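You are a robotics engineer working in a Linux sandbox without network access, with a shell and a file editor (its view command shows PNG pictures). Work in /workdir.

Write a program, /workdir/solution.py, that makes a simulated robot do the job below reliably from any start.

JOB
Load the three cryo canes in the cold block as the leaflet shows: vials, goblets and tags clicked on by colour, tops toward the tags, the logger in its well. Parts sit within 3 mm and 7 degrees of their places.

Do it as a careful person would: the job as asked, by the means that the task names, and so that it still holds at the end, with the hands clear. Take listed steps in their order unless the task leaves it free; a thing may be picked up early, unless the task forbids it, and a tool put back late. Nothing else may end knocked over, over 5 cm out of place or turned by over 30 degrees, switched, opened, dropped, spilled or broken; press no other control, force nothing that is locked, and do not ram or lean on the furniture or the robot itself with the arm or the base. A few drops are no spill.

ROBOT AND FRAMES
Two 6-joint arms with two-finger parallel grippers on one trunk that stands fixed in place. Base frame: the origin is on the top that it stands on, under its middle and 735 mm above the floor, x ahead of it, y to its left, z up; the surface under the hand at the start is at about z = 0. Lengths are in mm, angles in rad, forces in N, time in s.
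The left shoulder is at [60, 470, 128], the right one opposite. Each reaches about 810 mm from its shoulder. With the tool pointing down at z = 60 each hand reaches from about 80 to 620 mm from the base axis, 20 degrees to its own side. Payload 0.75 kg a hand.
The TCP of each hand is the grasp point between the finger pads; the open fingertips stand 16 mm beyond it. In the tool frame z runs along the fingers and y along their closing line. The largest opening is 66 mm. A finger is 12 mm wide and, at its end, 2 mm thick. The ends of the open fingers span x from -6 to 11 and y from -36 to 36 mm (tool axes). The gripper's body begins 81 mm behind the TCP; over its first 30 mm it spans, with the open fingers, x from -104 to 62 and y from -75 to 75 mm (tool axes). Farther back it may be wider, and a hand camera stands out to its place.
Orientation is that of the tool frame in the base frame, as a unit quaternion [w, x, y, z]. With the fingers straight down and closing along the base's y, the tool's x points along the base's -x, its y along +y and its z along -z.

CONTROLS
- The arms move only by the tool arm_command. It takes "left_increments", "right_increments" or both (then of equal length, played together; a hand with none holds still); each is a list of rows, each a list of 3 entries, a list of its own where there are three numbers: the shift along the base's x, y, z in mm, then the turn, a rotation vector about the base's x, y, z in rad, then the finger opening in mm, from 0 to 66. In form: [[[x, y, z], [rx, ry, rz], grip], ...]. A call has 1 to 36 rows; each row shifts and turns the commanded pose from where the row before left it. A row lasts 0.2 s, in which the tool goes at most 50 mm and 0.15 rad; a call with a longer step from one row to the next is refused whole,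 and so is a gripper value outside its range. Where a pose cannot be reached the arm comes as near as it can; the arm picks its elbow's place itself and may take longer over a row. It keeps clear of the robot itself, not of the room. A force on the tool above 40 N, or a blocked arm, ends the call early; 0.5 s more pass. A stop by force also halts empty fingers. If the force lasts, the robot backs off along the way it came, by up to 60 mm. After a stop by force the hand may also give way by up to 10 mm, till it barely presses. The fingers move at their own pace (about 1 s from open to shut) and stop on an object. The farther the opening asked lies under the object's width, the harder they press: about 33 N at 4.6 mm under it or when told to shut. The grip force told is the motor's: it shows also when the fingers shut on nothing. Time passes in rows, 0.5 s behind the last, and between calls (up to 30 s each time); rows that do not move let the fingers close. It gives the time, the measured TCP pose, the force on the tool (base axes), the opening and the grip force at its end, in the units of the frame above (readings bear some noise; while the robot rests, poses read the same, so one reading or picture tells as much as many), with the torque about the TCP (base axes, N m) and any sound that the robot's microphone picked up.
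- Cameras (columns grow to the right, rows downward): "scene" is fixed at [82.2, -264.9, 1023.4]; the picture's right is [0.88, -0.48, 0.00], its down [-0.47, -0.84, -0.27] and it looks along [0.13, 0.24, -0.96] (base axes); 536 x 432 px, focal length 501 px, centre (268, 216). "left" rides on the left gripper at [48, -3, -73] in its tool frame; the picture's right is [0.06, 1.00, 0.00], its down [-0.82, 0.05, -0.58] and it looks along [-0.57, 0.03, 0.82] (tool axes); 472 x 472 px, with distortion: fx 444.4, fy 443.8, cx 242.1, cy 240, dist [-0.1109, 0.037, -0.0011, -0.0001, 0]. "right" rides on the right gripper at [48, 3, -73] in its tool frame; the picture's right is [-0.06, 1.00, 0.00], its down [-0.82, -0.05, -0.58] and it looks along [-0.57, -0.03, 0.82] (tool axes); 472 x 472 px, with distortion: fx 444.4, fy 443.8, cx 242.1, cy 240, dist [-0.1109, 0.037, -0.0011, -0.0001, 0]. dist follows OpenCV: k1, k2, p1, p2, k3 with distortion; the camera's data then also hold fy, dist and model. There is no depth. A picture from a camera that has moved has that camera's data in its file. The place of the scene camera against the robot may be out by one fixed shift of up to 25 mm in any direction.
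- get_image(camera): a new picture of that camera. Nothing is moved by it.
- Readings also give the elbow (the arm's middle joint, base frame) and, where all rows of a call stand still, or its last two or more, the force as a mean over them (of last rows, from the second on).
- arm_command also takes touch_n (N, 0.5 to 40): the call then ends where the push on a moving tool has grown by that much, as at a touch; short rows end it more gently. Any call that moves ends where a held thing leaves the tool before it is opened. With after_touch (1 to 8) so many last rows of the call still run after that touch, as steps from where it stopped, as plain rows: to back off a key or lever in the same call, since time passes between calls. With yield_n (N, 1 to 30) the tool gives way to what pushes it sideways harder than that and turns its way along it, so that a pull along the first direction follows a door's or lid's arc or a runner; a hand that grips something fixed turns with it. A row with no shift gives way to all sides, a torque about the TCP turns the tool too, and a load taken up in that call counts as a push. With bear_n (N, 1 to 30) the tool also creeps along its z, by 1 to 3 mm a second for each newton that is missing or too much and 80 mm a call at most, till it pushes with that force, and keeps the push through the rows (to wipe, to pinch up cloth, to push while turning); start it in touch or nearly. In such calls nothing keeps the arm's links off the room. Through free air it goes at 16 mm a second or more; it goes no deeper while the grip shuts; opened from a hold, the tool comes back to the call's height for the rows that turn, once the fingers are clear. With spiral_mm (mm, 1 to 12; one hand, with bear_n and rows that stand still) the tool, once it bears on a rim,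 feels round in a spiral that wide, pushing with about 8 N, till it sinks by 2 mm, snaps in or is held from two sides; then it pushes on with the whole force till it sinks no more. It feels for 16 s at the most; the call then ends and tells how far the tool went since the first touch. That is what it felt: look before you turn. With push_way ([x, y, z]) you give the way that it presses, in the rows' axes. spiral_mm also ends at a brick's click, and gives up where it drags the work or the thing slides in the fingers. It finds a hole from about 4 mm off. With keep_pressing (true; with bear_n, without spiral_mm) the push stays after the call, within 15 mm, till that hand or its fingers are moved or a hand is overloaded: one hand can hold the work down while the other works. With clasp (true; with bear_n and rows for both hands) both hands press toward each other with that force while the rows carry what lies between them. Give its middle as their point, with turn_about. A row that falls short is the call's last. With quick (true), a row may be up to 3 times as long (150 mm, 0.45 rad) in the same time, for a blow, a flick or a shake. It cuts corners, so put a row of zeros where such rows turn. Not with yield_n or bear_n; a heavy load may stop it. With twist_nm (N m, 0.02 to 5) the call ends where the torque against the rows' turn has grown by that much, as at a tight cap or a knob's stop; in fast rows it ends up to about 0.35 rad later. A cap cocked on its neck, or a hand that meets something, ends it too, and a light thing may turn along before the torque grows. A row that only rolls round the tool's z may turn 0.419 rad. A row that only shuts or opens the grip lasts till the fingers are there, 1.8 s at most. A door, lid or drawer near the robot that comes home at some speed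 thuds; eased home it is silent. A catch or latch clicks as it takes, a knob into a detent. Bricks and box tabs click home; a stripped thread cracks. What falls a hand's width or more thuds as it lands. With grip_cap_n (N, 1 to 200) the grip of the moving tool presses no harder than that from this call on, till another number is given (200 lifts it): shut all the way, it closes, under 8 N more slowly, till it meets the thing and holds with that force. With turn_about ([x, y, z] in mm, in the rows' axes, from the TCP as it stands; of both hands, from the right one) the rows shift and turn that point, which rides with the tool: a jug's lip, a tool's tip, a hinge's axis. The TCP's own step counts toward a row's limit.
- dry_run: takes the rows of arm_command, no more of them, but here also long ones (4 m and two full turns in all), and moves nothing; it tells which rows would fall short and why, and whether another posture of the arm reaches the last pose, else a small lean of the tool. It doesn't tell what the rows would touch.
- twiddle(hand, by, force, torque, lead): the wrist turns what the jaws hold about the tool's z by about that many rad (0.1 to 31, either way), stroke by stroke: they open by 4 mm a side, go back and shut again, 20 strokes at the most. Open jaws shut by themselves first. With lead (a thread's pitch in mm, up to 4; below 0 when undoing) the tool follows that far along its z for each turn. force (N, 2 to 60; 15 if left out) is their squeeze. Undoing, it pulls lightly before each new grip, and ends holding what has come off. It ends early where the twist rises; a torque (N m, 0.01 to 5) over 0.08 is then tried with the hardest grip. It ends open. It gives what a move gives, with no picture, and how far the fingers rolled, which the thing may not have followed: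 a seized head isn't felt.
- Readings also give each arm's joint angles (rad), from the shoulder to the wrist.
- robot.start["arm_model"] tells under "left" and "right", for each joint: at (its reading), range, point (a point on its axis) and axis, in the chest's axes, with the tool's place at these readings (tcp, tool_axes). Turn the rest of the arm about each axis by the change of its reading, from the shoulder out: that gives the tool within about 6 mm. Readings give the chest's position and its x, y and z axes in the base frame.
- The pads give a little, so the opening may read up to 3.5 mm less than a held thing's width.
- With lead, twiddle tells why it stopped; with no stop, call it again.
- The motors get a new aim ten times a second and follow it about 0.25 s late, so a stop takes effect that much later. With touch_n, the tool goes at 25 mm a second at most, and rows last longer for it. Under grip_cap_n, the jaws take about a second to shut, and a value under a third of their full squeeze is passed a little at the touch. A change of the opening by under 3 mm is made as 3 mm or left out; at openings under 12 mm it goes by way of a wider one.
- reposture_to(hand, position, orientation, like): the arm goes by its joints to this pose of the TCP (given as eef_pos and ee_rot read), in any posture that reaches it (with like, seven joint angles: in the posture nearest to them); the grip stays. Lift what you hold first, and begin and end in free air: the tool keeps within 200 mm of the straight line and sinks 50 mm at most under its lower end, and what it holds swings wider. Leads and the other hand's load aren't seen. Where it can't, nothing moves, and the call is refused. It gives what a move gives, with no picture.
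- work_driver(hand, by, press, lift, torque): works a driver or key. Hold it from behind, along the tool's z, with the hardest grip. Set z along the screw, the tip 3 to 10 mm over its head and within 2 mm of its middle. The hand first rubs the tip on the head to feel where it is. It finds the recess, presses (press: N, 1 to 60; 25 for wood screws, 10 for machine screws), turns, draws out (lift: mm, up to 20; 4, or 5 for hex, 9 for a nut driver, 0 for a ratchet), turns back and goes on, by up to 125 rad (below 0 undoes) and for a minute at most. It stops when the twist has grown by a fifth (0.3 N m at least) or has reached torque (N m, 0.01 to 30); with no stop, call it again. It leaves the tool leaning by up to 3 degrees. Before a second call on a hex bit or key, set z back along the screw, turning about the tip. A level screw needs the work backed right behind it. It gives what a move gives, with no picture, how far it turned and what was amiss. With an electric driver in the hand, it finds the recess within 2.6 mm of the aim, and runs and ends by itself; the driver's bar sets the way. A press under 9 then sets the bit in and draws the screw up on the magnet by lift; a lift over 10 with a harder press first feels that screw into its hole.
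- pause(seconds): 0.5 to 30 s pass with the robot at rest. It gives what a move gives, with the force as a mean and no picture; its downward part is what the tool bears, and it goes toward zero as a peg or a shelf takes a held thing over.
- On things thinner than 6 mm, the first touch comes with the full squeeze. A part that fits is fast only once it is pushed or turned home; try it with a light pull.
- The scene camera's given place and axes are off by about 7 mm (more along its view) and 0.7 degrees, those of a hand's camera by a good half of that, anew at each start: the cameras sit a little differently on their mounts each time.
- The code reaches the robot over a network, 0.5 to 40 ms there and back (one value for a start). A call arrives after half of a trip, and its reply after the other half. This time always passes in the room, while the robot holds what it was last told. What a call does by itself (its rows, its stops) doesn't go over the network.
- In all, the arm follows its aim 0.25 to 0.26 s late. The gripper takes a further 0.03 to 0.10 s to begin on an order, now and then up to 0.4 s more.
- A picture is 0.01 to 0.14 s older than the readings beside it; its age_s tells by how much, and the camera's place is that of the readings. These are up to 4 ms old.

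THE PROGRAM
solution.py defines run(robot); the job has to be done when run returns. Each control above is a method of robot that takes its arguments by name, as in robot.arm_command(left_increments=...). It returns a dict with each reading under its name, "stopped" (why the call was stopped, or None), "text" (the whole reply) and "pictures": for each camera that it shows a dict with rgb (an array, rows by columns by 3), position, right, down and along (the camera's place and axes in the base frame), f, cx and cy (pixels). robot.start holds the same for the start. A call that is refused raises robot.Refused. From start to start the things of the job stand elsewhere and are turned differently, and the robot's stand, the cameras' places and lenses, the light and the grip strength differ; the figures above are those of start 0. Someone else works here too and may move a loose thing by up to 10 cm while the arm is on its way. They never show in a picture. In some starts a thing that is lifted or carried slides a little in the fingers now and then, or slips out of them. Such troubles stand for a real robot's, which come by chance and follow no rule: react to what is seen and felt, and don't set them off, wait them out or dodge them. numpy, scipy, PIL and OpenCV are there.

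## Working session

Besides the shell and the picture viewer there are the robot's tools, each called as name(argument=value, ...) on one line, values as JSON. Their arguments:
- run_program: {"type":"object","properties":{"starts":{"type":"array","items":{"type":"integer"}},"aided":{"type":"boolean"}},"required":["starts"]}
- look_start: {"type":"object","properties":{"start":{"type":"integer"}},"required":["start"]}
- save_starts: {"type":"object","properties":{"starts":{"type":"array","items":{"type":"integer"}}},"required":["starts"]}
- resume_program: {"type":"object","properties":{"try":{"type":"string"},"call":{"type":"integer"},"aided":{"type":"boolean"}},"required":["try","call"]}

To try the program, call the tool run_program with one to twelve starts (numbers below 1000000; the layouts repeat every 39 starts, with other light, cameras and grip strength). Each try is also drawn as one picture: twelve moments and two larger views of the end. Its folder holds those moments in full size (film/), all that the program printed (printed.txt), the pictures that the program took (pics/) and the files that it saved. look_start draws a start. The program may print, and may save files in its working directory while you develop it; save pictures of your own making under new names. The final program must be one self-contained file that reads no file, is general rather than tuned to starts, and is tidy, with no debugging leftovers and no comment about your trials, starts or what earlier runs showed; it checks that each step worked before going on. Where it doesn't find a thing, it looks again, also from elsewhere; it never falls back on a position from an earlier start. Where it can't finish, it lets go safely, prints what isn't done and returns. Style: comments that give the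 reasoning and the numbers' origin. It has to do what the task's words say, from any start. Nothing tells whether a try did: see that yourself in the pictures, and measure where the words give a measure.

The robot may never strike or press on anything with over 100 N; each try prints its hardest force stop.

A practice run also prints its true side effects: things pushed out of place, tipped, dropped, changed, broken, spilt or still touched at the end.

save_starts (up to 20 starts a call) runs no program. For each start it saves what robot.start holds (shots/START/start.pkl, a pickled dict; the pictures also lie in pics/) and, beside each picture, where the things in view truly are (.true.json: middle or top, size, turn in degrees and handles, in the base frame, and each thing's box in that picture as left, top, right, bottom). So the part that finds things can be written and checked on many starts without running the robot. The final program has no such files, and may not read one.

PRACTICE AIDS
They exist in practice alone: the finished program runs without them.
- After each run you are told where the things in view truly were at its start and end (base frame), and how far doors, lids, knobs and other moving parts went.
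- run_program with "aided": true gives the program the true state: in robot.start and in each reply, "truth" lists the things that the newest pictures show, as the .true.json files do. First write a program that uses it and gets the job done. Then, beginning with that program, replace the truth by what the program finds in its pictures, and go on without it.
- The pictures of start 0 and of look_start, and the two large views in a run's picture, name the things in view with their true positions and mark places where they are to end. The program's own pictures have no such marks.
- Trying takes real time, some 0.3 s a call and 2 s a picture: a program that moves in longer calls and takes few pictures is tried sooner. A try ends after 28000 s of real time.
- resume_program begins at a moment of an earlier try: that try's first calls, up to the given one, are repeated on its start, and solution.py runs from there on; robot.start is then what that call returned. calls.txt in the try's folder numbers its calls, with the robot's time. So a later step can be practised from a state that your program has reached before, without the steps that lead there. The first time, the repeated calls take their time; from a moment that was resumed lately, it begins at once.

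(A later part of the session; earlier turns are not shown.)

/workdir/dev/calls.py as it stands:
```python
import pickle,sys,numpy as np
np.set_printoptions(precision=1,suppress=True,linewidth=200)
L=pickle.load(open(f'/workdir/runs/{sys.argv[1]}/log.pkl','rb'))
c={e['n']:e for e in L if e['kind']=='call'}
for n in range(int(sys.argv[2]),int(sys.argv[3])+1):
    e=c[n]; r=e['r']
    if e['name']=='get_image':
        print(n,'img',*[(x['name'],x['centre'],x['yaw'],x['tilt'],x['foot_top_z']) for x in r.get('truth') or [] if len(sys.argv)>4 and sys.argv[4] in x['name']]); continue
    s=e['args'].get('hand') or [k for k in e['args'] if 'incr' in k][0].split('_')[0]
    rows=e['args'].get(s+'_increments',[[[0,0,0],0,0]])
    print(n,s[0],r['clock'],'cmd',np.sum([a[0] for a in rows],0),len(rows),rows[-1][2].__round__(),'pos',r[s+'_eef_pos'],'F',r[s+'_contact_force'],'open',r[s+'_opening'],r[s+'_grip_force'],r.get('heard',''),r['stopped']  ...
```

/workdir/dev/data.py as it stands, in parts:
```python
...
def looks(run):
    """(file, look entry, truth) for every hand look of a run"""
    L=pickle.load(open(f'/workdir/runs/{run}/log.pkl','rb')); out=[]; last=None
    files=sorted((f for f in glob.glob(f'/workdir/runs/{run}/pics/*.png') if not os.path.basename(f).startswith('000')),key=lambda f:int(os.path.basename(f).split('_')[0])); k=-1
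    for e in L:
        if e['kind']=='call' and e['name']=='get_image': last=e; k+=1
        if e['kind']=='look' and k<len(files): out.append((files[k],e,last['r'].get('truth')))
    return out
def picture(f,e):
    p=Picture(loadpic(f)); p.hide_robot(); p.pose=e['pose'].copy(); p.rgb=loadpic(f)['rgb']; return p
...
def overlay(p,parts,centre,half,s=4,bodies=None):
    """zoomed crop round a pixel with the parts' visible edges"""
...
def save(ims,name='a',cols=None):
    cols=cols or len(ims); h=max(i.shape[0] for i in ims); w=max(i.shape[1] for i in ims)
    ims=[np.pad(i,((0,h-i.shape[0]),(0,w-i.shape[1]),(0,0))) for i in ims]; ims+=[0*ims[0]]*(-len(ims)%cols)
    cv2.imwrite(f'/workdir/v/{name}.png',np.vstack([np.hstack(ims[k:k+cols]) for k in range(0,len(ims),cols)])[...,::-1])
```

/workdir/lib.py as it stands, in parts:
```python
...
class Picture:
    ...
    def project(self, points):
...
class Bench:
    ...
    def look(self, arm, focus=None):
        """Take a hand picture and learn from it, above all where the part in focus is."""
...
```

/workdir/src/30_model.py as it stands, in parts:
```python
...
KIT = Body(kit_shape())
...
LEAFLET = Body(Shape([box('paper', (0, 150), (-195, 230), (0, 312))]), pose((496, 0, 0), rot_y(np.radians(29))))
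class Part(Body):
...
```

```bash
cd /workdir/dev && export OMP_NUM_THREADS=1 && cat > pic.py <<'E'
from data import *
# run:look[:x,y,half] ...
ims=[]
for a in sys.argv[1:]:
    w=a.split(':'); run=glob.glob(f'/workdir/runs/0{w[0]}*')[0].split('/')[-1] if '_' in w[0] else None
    run='0'+w[0].replace('_','_start'); f,e,t=looks(run)[int(w[1])]; p=picture(f,e); p.hidden[:]=False
    P=[Part(*y[:3]) for y in e['parts']]+([Part(*e['load'])] if e['load'] else []); B=[KIT,LEAFLET]+P
    if len(w)>2: x,y,z,h=map(float,w[2].split(',')); c=p.project(np.array([x,y,z])); h=int(h)
    else: c,h=(236,236),236
    s=max(1,round(180/h)); im=overlay(p,[q for q in P if len(w)<4],c,(h,h),s,B); ims.append(cv2.resize(im,(400,400),interpolation=cv2.INTER_AREA))
save(ims,cols=min(3,len(ims)))
E
python pic.py 13_5:136:308,-105,55,60 13_0:39:272,315,14,180 13_12:62:272,217,14,180 13_23:48 13_16:6 13_16:7; python calls.py 013_start12 273 275; python calls.py 013_start23 224 232
```

```text
273 r 510.6 cmd [4.4 0.6 9.7] 2 26 pos [271.8, 24.2, 38.2] F [4.9, 13.8, -0.8] open 25.5 0.1  
274 r 511.8 cmd [ -1.8  -1.9 -25.5] 3 26 pos [271.3, 24.2, 28.4] F [0.1, 1.5, 3.3] open 25.5 0.1  
275 r 512.7 cmd [0 0 0] 1 0 pos [271.5, 24.2, 28.0] F [1.7, 3.6, 5.8] open 19.6 33.1  
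224 l 302.9 cmd [ -2.3  -2.9 -50. ] 5 26 pos [483.4, 275.8, 42.6] F [1.3, -0.1, 5.4] open 25.4 0.1  
225 img
226 l 304.0 cmd [ 0.2 -0.3 -7.1] 2 26 pos [483.1, 276.2, 36.2] F [0.6, -0.4, 3.7] open 25.4 0.1  
227 l 305.1 cmd [-0.4 -0.7 -9.4] 3 26 pos [482.4, 275.3, 26.8] F [0.2, -1.2, 3.1] open 25.4 0.1  
228 l 306.2 cmd [0 0 0] 1 0 pos [482.5, 276.1, 25.0] F [-2.5, 2.6, 2.4] open 11.3 27.0  
229 l 307.6 cmd [ 3.8 -1.7 28.4] 4 0 pos [482.1, 275.1, 38.1] F [0.6, 0.2, -5.8] open 11.3 26.6  
230 l 309.3 cmd [-2.   0.2 50.6] 6 0 pos [481.6, 274.7, 89.1] F [1.6, 0.3, -5.1] open 11.3 26.9  
231 l 314.1 cmd [-279.2 -407.3  -15.2] 21 0 pos [207.4, -130.8, 82.6] F [-2.1, 10.5, 0.0] open 11.3 27.2  
232 imgTraceback (most recent call last):
  File "/workdir/dev/pic.py", line 5, in <module>
    w=a.split(':'); run=glob.glob(f'/workdir/runs/0{w[0]}*')[0].split('/')[-1] if '_' in w[0] else None
                        ~~~~~~~~~~~~~~~~~~~~~~~~~~~~~~~~~~~~^^^
IndexError: list index out of range
```

View /workdir/v/a.png

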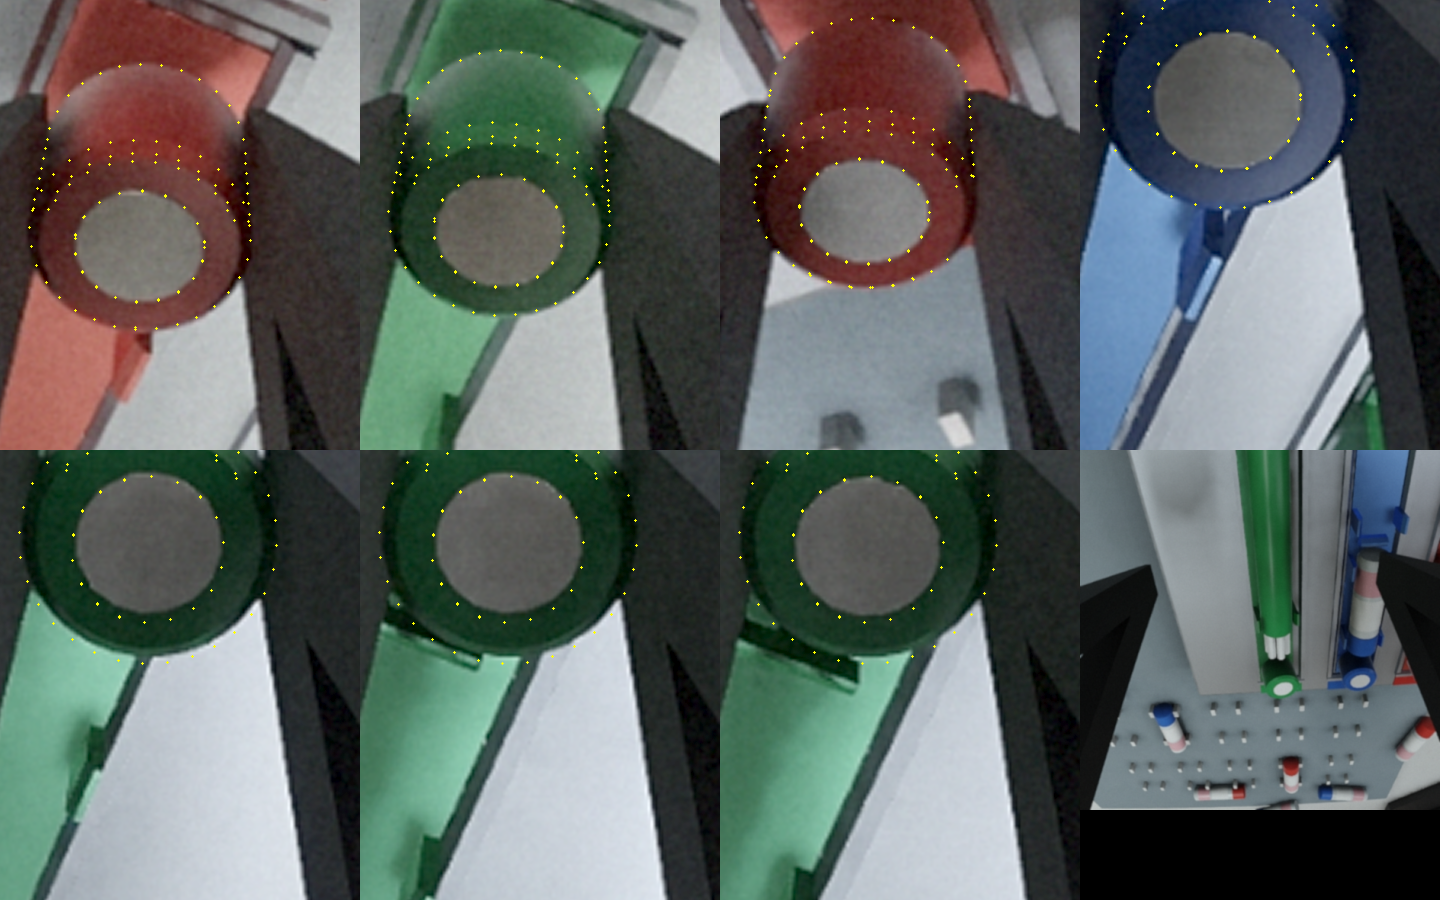

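```bash
cd /workdir; cat dev/pic.py; wc -l src/*.py; cat src/10_head.py src/20_arm.py
```

```text
from data import *
# run:look[:x,y,half] ...
ims=[]
for a in sys.argv[1:]:
    w=a.split(':'); run=glob.glob(f'/workdir/runs/0{w[0]}*')[0].split('/')[-1] if '_' in w[0] else None
    run='0'+w[0].replace('_','_start'); f,e,t=looks(run)[int(w[1])]; p=picture(f,e); p.hidden[:]=False
    P=[Part(*y[:3]) for y in e['parts']]+([Part(*e['load'])] if e['load'] else []); B=[KIT,LEAFLET]+P
    if len(w)>2: x,y,z,h=map(float,w[2].split(',')); c=p.project(np.array([x,y,z])); h=int(h)
    else: c,h=(236,236),236
    s=max(1,round(180/h)); im=overlay(p,[q for q in P if len(w)<4],c,(h,h),s,B); ims.append(cv2.resize(im,(400,400),interpolation=cv2.INTER_AREA))
save(ims,cols=min(3,len(ims)))
   82 src/10_head.py
  318 src/20_arm.py
  249 src/30_model.py
  314 src/40_see.py
  208 src/50_find.py
   75 src/60_room.py
  200 src/70_bench.py
  501 src/80_job.py
 1947 total
"""Load three cryo canes in the cold block as the leaflet shows.

All poses are 4 x 4 matrices in the kit's frame: z up from the table, the lanes along y with their
colour marks toward +y, x away from the robot. Lengths are in mm, angles in rad, forces in N.

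The arms' readings are degrees off the truth, so every hand picture is matched against a model of
the kit, and each match corrects a model of that arm's errors. The sizes of the kit and its parts
were measured by matching this model to hand pictures taken from many sides.
"""
import itertools

import cv2
import numpy as np
from scipy.linalg import block_diag
from scipy.ndimage import gaussian_filter1d, maximum_filter1d
from scipy.spatial.transform import Rotation


# ---------------------------------------------------------------- geometry

def rot_x(a):
    c, s = np.cos(a), np.sin(a)
    return np.array([[1.0, 0, 0], [0, c, -s], [0, s, c]])


def rot_y(a):
    c, s = np.cos(a), np.sin(a)
    return np.array([[c, 0, s], [0, 1.0, 0], [-s, 0, c]])


def rot_z(a):
    c, s = np.cos(a), np.sin(a)
    return np.array([[c, -s, 0], [s, c, 0], [0, 0, 1.0]])


def pose(place=(0, 0, 0), turn=None):
    T = np.eye(4)
    T[:3, 3] = place
    if turn is not None:
        T[:3, :3] = turn
    return T


def inverse(T):
    return pose(-T[:3, :3].T @ T[:3, 3], T[:3, :3].T)


def apply(T, points):
    return np.asarray(points, float) @ T[:3, :3].T + T[:3, 3]


def nudge(T, step):
    """T shifted by step[:3] and turned about its own origin by the rotation vector step[3:]."""
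    return pose(T[:3, 3] + step[:3], cv2.Rodrigues(np.array(step[3:], float))[0] @ T[:3, :3])


def gap(A, B):
    """The step that nudges B to A."""
    return np.r_[A[:3, 3] - B[:3, 3], Rotation.from_matrix(A[:3, :3] @ B[:3, :3].T).as_rotvec()]


def raised(T, height):
    return pose((0, 0, height)) @ T


def unit(v):
    return v / (np.linalg.norm(v, axis=-1, keepdims=True) + 1e-12)


def spread(mm, degrees):
    """Covariance of a pose step from standard deviations (one for all axes, or one each)."""
    return np.diag(np.r_[np.ones(3) * mm, np.ones(3) * np.radians(degrees)] ** 2)


def hand_turn(yaw, lean=0.0):
    """Fingers down, the camera looking along the heading yaw, the tips leaning that way by lean."""
    return rot_z(yaw) @ rot_y(np.pi - lean)


class Trouble(Exception):
    """A step did not work out; the caller looks again and retries."""


# ---------------------------------------------------------------- the arms

SIDES = {'left': -1.0, 'right': 1.0}
# Link lengths and joint ranges as robot.start["arm_model"] gives them.
UPPER_ARM = np.array([59.55, 0.0, 300.0])
FOREARM, HAND = 300.0, 199.7
LOWEST = np.array([-3.054, -1.815, 0.035, -3.054, -1.83, -3.054])
HIGHEST = np.array([3.054, 1.222, 3.107, 3.054, 2.199, 3.054])
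# Planned postures stay clear of the stops, of the stretched elbow and of the straight wrist.
PLAN_LOWEST = np.array([-1.6, -1.3, 0.55, -2.6, 0.2, -2.97])
PLAN_HIGHEST = np.array([1.9, 1.15, 2.85, 2.6, 2.12, 2.97])
# "The hand's pose" is always that of the point midway between the fingertips, with the tool's axes.
TIP = pose((3.6, 0, 16.2))
# Joint stiffness in N m per rad, from the force that a commanded overshoot makes on the block.
STIFFNESS = np.array([90.0, 400.0, 360.0, 22.0, 60.0, 22.0])
# A joint breaks loose and stops again within about this much of where it is sent.
JUDDER = np.array([2.4, 2.6, 3.0, 2.7, 3.6, 3.5]) * 1e-3


def shoulder(side):
    return np.array([60.0, -470.0 * side, 128.0])


def chain(side, q):
    """The TCP's pose, the joints' axes and a point on each, in the base frame."""
    turn = rot_z(side * q[0])
    upper = turn @ rot_y(q[1])
    fore = upper @ rot_y(q[2])
    roll = fore @ rot_z(side * q[3])
    tool = roll @ rot_y(q[4]) @ rot_z(side * q[5])
    root = shoulder(side)
    elbow = root + upper @ UPPER_ARM
    wrist = elbow + FOREARM * fore[:, 2]
    axes = np.array([side * turn[:, 2], turn[:, 1], turn[:, 1],
                     side * fore[:, 2], roll[:, 1], side * tool[:, 2]])
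    points = np.array([root, root, elbow, wrist, wrist, wrist])
    return pose(wrist + HAND * tool[:, 2], tool), axes, points


def joints_for(side, tcp):
    """The elbow-up posture for a pose of the TCP, or None if it is out of reach."""
    wrist = tcp[:3, 3] - HAND * tcp[:3, 2] - shoulder(side)
    upper, crank = np.linalg.norm(UPPER_ARM), np.arctan2(UPPER_ARM[0], UPPER_ARM[2])
    cosine = (wrist @ wrist - upper ** 2 - FOREARM ** 2) / (2 * upper * FOREARM)
    if abs(cosine) > 1:
        return None
    bend, heading = np.arccos(cosine), np.arctan2(wrist[1], wrist[0])
    lift = (np.arctan2(np.hypot(wrist[0], wrist[1]), wrist[2]) - crank
            - np.arctan2(FOREARM * np.sin(bend), upper + FOREARM * cosine))
    rest = (rot_z(heading) @ rot_y(lift + bend + crank)).T @ tcp[:3, :3]
    return np.array([side * heading, lift, bend + crank, side * np.arctan2(rest[1, 2], rest[0, 2]),
                     np.arccos(np.clip(rest[2, 2], -1, 1)), side * np.arctan2(rest[2, 1], -rest[2, 0])])


def jacobian(side, q, at=TIP):
    tcp, axes, points = chain(side, q)
    return np.r_[np.cross(axes, (tcp @ at)[:3, 3] - points).T, axes.T]


def weight_torques(side, q):
    """Rough torques of the arm's own weight (N m); only their trend with the posture matters."""
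    tcp, axes, points = chain(side, q)
    masses = np.array([points[2], points[3], points[3] + 110 * tcp[:3, 2]])
    newtons = np.array([[8, 7, 9]] * 2 + [[0, 7, 9]] + [[0, 0, 9]] * 3)
    levers = np.einsum('jm,jmc->jc', newtons, masses[None] - points[:, None]) / 1000
    return levers[:, 0] * axes[:, 1] - levers[:, 1] * axes[:, 0]


class Calibration:
    """Kalman filter for where each hand truly is in the kit's frame, given its joint readings.

    The state is the robot's pose and, for each arm, six groups of six: the error of its foot, the
    joints' offsets, gain errors and flex under weight, the error of the hand's seat, and a local
    rest that fades as the arm moves on.
    """
    USUAL = np.array([0.7, 0.2, 1.8, 0.0, 1.2, 0.0])
    LOCAL = spread(0.9, 0.25)
    FADE = 0.6  # joint travel over which the local rest is forgotten

    def __init__(self, base, doubt):
        self.base = base
        per_arm = block_diag(spread(1.5, 0.2), np.diag(np.array([10, 20, 25, 45, 45, 45]) ** 2 / 1e6),
                             np.eye(6) * 0.006 ** 2, np.diag(np.array([0, 1, 1.5, 3, 3, 0]) ** 2 / 1e6),
                             spread(1.5, 0.5), self.LOCAL)
        self.cov = block_diag(doubt, per_arm, per_arm)
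        self.state = np.zeros(len(self.cov))
        self.last_seen = {}

    @staticmethod
    def rows(side):
        return np.r_[0:6, np.arange(36) + (6 if side < 0 else 42)]

    def hand(self, side, q, state=None):
        state = self.state[self.rows(side)] if state is None else state
        robot, foot, offset, gain, flex, seat, local = state.reshape(7, 6)
        true_q = q + offset + gain * (q - self.USUAL) + flex * weight_torques(side, q)
        root = pose(shoulder(side))
        hand = nudge(root, foot) @ inverse(root) @ chain(side, true_q)[0] @ nudge(TIP, seat)
        return nudge(nudge(self.base, robot) @ hand, local)

    def expect(self, side, q, mount):
        """The camera's expected pose, its covariance, and its slope in the state."""
        local = self.rows(side)[-6:]
        keep = np.exp(-(np.linalg.norm((q - self.last_seen.get(side, q)) * [1, 1, 1, .4, .4, .3])
                        / self.FADE) ** 1.5)
        self.last_seen[side] = q.copy()
        self.state[local] *= keep
        self.cov[local] *= keep
        self.cov[:, local] *= keep
        self.cov[np.ix_(local, local)] += (1 - keep ** 2) * self.LOCAL + spread(0.25, 0.06)
        rows = self.rows(side)
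        camera = self.hand(side, q) @ mount
        slope = np.zeros((6, len(self.state)))
        for row, step in zip(rows, np.eye(len(rows)) * 1e-5):
            slope[:, row] = gap(self.hand(side, q, self.state[rows] + step) @ mount, camera) * 1e5
        return camera, slope @ self.cov @ slope.T, slope

    def correct(self, side, q, mount, slope, camera, cov):
        """Take over a camera pose and covariance that were fitted with expect()'s as the prior."""
        prior = slope @ self.cov @ slope.T
        gain = self.cov @ slope.T @ np.linalg.inv(prior)
        for _ in range(3):
            self.state += gain @ gap(camera, self.hand(side, q) @ mount)
        self.cov -= gain @ (prior - cov) @ gain.T
        self.cov = (self.cov + self.cov.T) / 2


class Arm:
    """One arm. The robot takes only steps of its commanded pose, so that pose is tracked here.

    A soft joint with friction rests behind its command: by its sag, plus or minus a dead band,
    depending on the way it last moved. Both grow with its load and are learned from each free move.
    """

    def __init__(self, robot, name):
        self.robot, self.name, self.side = robot, name, SIDES[name]
        self.calibration = None
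        self.mount = None
        self.grip = 66.0
        self.load = None  # the part in the fingers
        self.hold = None  # its pose in the hand's frame
        self.clicked = False
        self.read(robot.start)
        self.command = self.q.copy()
        # Per joint, in mrad: constant, sag per N m, dead band, dead band per N m.
        self.lag_terms = np.array([[0, 0, 3, 0], [0, -2.2, 5.5, 1.1], [0, -1.7, 4.5, 0.8],
                                   [0, -8, 2.2, 0], [0, -8, 3.5, 0], [0, 0, 2.5, 0]], float)
        self.lag_cov = np.tile(np.diag([1.5, 0.7, 0.8, 0.25]) ** 2, (6, 1, 1))

    def read(self, reply):
        self.reply = reply
        self.clicked |= any(sound in str(reply.get('heard')) for sound in ('snap', 'click'))
        q = np.delete(np.array(reply[self.name + '_joint angles'], float), 2)
        # The TCP's place is given more finely than the joint angles are, so let it refine them.
        J = jacobian(self.side, q, np.eye(4))[:3]
        miss = np.array(reply[self.name + '_eef_pos']) - chain(self.side, q)[0][:3, 3]
        self.q = q + J.T @ np.linalg.solve(J @ J.T + 2e4 * np.eye(3), miss)
        self.opening = float(reply[self.name + '_opening'])
        self.force = np.array(reply.get(self.name + '_mean force', reply[self.name + '_contact_force']))

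    def hand(self, q=None):
        return self.calibration.hand(self.side, self.q if q is None else q)

    def root(self):
        return apply(self.calibration.base, shoulder(self.side))

    def holds(self):
        """Whether the fingers are shut on something as wide as the load; the pads give by about 1.3 mm."""
        return abs(self.opening + 1.3 - 2 * self.load.radius) < 2.5

    def posture(self, hand):
        """The joint readings at which the hand truly has this pose, or None if there are none."""
        base = nudge(self.calibration.base, self.calibration.state[:6])
        tcp = inverse(base) @ hand @ inverse(TIP)
        for _ in range(3):
            q = joints_for(self.side, tcp)
            if q is None:
                return None
            tcp = tcp @ TIP @ inverse(self.hand(q)) @ hand @ inverse(TIP)
        q = joints_for(self.side, tcp)
        if q is None or np.any(q < LOWEST + 0.03) or np.any(q > HIGHEST - 0.03):
            return None
        return q

    def lag_basis(self, q, way):
        load = weight_torques(self.side, q)
        return np.c_[np.ones(6), load, way, way * np.abs(load)]

    def lag(self, q, way):
        return (self.lag_basis(q, way) * self.lag_terms).sum(1) / 1000

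    def learn_lag(self, moved):
        basis = self.lag_basis(self.q, np.sign(moved))
        surprise = 1000 * (self.command - self.q - self.lag(self.q, np.sign(moved)))
        for j in np.flatnonzero((np.abs(moved) > 0.012) & (np.abs(surprise) < 20)):
            cov = self.lag_cov[j] + np.diag([0.15, 0.02, 0.05, 0.01]) ** 2
            gain = cov @ basis[j] / (basis[j] @ cov @ basis[j] + (1000 * JUDDER[j]) ** 2)
            self.lag_terms[j] += gain * surprise[j]
            self.lag_cov[j] = cov - np.outer(gain, basis[j] @ cov)

    def anchor(self, q):
        """Make the commanded pose known: this control sets it outright."""
        tcp = chain(self.side, q)[0]
        turn = np.roll(Rotation.from_matrix(tcp[:3, :3]).as_quat(), 1)
        self.read(self.robot.reposture_to(hand=self.name, position=tcp[:3, 3].tolist(),
                                          orientation=turn.tolist(), like=np.insert(q, 2, 0).tolist()))
        self.command = q.copy()

    def send(self, commands, rest=0):
        """Step the command through these postures, one row each unless a row would be too long."""
        rows, last = [], self.command
        for command in commands:
            command = np.clip(command, LOWEST + 0.005, HIGHEST - 0.005)
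            for count in itertools.count(1):
                tcps = [chain(self.side, last + (command - last) * k / count)[0] for k in range(count + 1)]
                steps = np.array([gap(b, a) for a, b in zip(tcps, tcps[1:])])
                if (np.linalg.norm(steps.reshape(-1, 2, 3), axis=2) < [45, 0.145]).all():
                    break
            rows += [[step[:3].tolist(), step[3:].tolist(), self.grip] for step in steps]
            last = command
        rows += [[[0, 0, 0], [0, 0, 0], self.grip]] * rest
        for first in range(0, len(rows), 36):
            self.read(self.robot.arm_command(**{self.name + '_increments': rows[first:first + 36]}))
            if self.reply['stopped']:
                # After a stop the robot takes the measured pose as the commanded one.
                self.command = self.q.copy()
                raise Trouble(f'the {self.name} arm was stopped: {self.reply["stopped"]}')
        self.command = last

    def follow(self, postures, rest=0):
        """Move through these joint readings, with each joint commanded ahead by its lag."""
        q, command, commands, moved = self.q, self.command, [], np.zeros(6)
        for goal in postures:
            moving = np.abs(goal - q) > 1e-3
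            way = np.sign(goal - q)
            if not commands:
                # Take up most of the dead bands first, so that all joints start together.
                ready = q + self.lag(q, 0.6 * way)
                commands.append(np.where(moving & (way * (ready - command) > 0), ready, command))
            command = np.where(moving, goal + self.lag(goal, way), command)
            moved = np.where(moving, goal - q + moved * (np.sign(moved) == way), moved)
            q = np.where(moving, goal, q)
            commands.append(command)
        self.send(commands, rest)
        return moved

    def slide(self, goal, step=12.0, free=True, rest=0):
        """Move the hand to goal along a straight line, about step mm a row."""
        start = self.hand()
        way = gap(goal, start)
        count = int(max(np.linalg.norm(way[:3]) / step, np.linalg.norm(way[3:]) / 0.1)) + 1
        postures = [self.posture(nudge(start, way * (k + 1) / count)) for k in range(count)]
        if any(q is None for q in postures):
            raise Trouble(f'out of the {self.name} arm\'s reach')
        moved = self.follow(postures, rest)
        if free:
            self.learn_lag(moved)

    def settle(self, goal, points, within, tries=10, height=0.2):
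        """Trim the pose till these points of the hand's frame are within so many mm of their aims.

        Their height counts only by the given share. Every joint that moves adds its judder, so
        only those are moved that are worth it.
        """
        weights = np.tile([1, 1, height], len(points)) / np.sqrt(len(points))
        for attempt in range(tries + 1):
            here = apply(self.hand(), points)
            error = np.r_[weights * (apply(goal, points) - here).ravel(), 12 * gap(goal, self.hand())[3:]]
            if np.linalg.norm(error) < within or attempt == tries:
                return np.linalg.norm(error)
            turn = self.calibration.base[:3, :3]
            J = np.r_[weights[:, None] * np.concatenate([turn @ jacobian(self.side, self.q, TIP @ pose(point))[:3]
                                                         for point in points]),
                      12 * turn @ jacobian(self.side, self.q)[3:]]
            best = np.inf
            for chosen in itertools.product((0, 1), repeat=6):
                if any(chosen):
                    part = J * chosen
                    trial = np.linalg.solve(part.T @ part + 1000 * np.eye(6), part.T @ error)
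                    cost = np.sum((error - J @ trial) ** 2) + 0.5 * np.sum((part * JUDDER) ** 2) + 1000 * trial @ trial
                    if cost < best:
                        best, step = cost, trial
            way = np.sign(step)
            # A joint that stuck short of its aim is pushed on by at least what it still lacks.
            push = np.maximum(way * (self.q + step + self.lag(self.q, way) - self.command), np.abs(step))
            self.send([self.command + way * push])

        self.grip = float(opening)
        self.send([], rest=1)

    def press(self, newtons):
        """Press straight down till the reading reaches that force, or something clicks."""
        for _ in range(9):
            # The robot stops at a reading of 40 N in all, and friction shows in it sideways too.
            lacking = min(newtons - self.force[2], 36.5 - np.linalg.norm(self.force))
            if self.clicked or lacking < 1.5:
                return
            beyond = jacobian(self.side, self.q)[2] * -min(lacking, 12) / 1000 / STIFFNESS
            # Joints that last moved the other way have their dead band to cross first.
            way = np.clip(beyond / 0.004, -1, 1)
            slack = np.maximum(np.sign(way) * (self.q + self.lag(self.q, way) - self.command), 0) * np.sign(way)
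            self.send([self.command + slack + beyond / 2, self.command + slack + beyond], rest=3)

    def press_home(self, newtons):
        """From a touch: press with that force or till a click, and ease off again to the touch."""
        touch = self.command
        try:
            self.press(newtons)
        except Trouble:
            return  # a stop by force has eased off already
        self.send([(self.command + touch) / 2, touch], rest=1)

    def relax(self):
        """Take off any push without lifting: command the joints as if the hand had just sunk to here."""
        way = np.clip(np.linalg.lstsq(jacobian(self.side, self.q), [0, 0, -1.0, 0, 0, 0], rcond=None)[0] * 2e3, -1, 1)
        self.send([self.q + self.lag(self.q, way)], rest=1)
```

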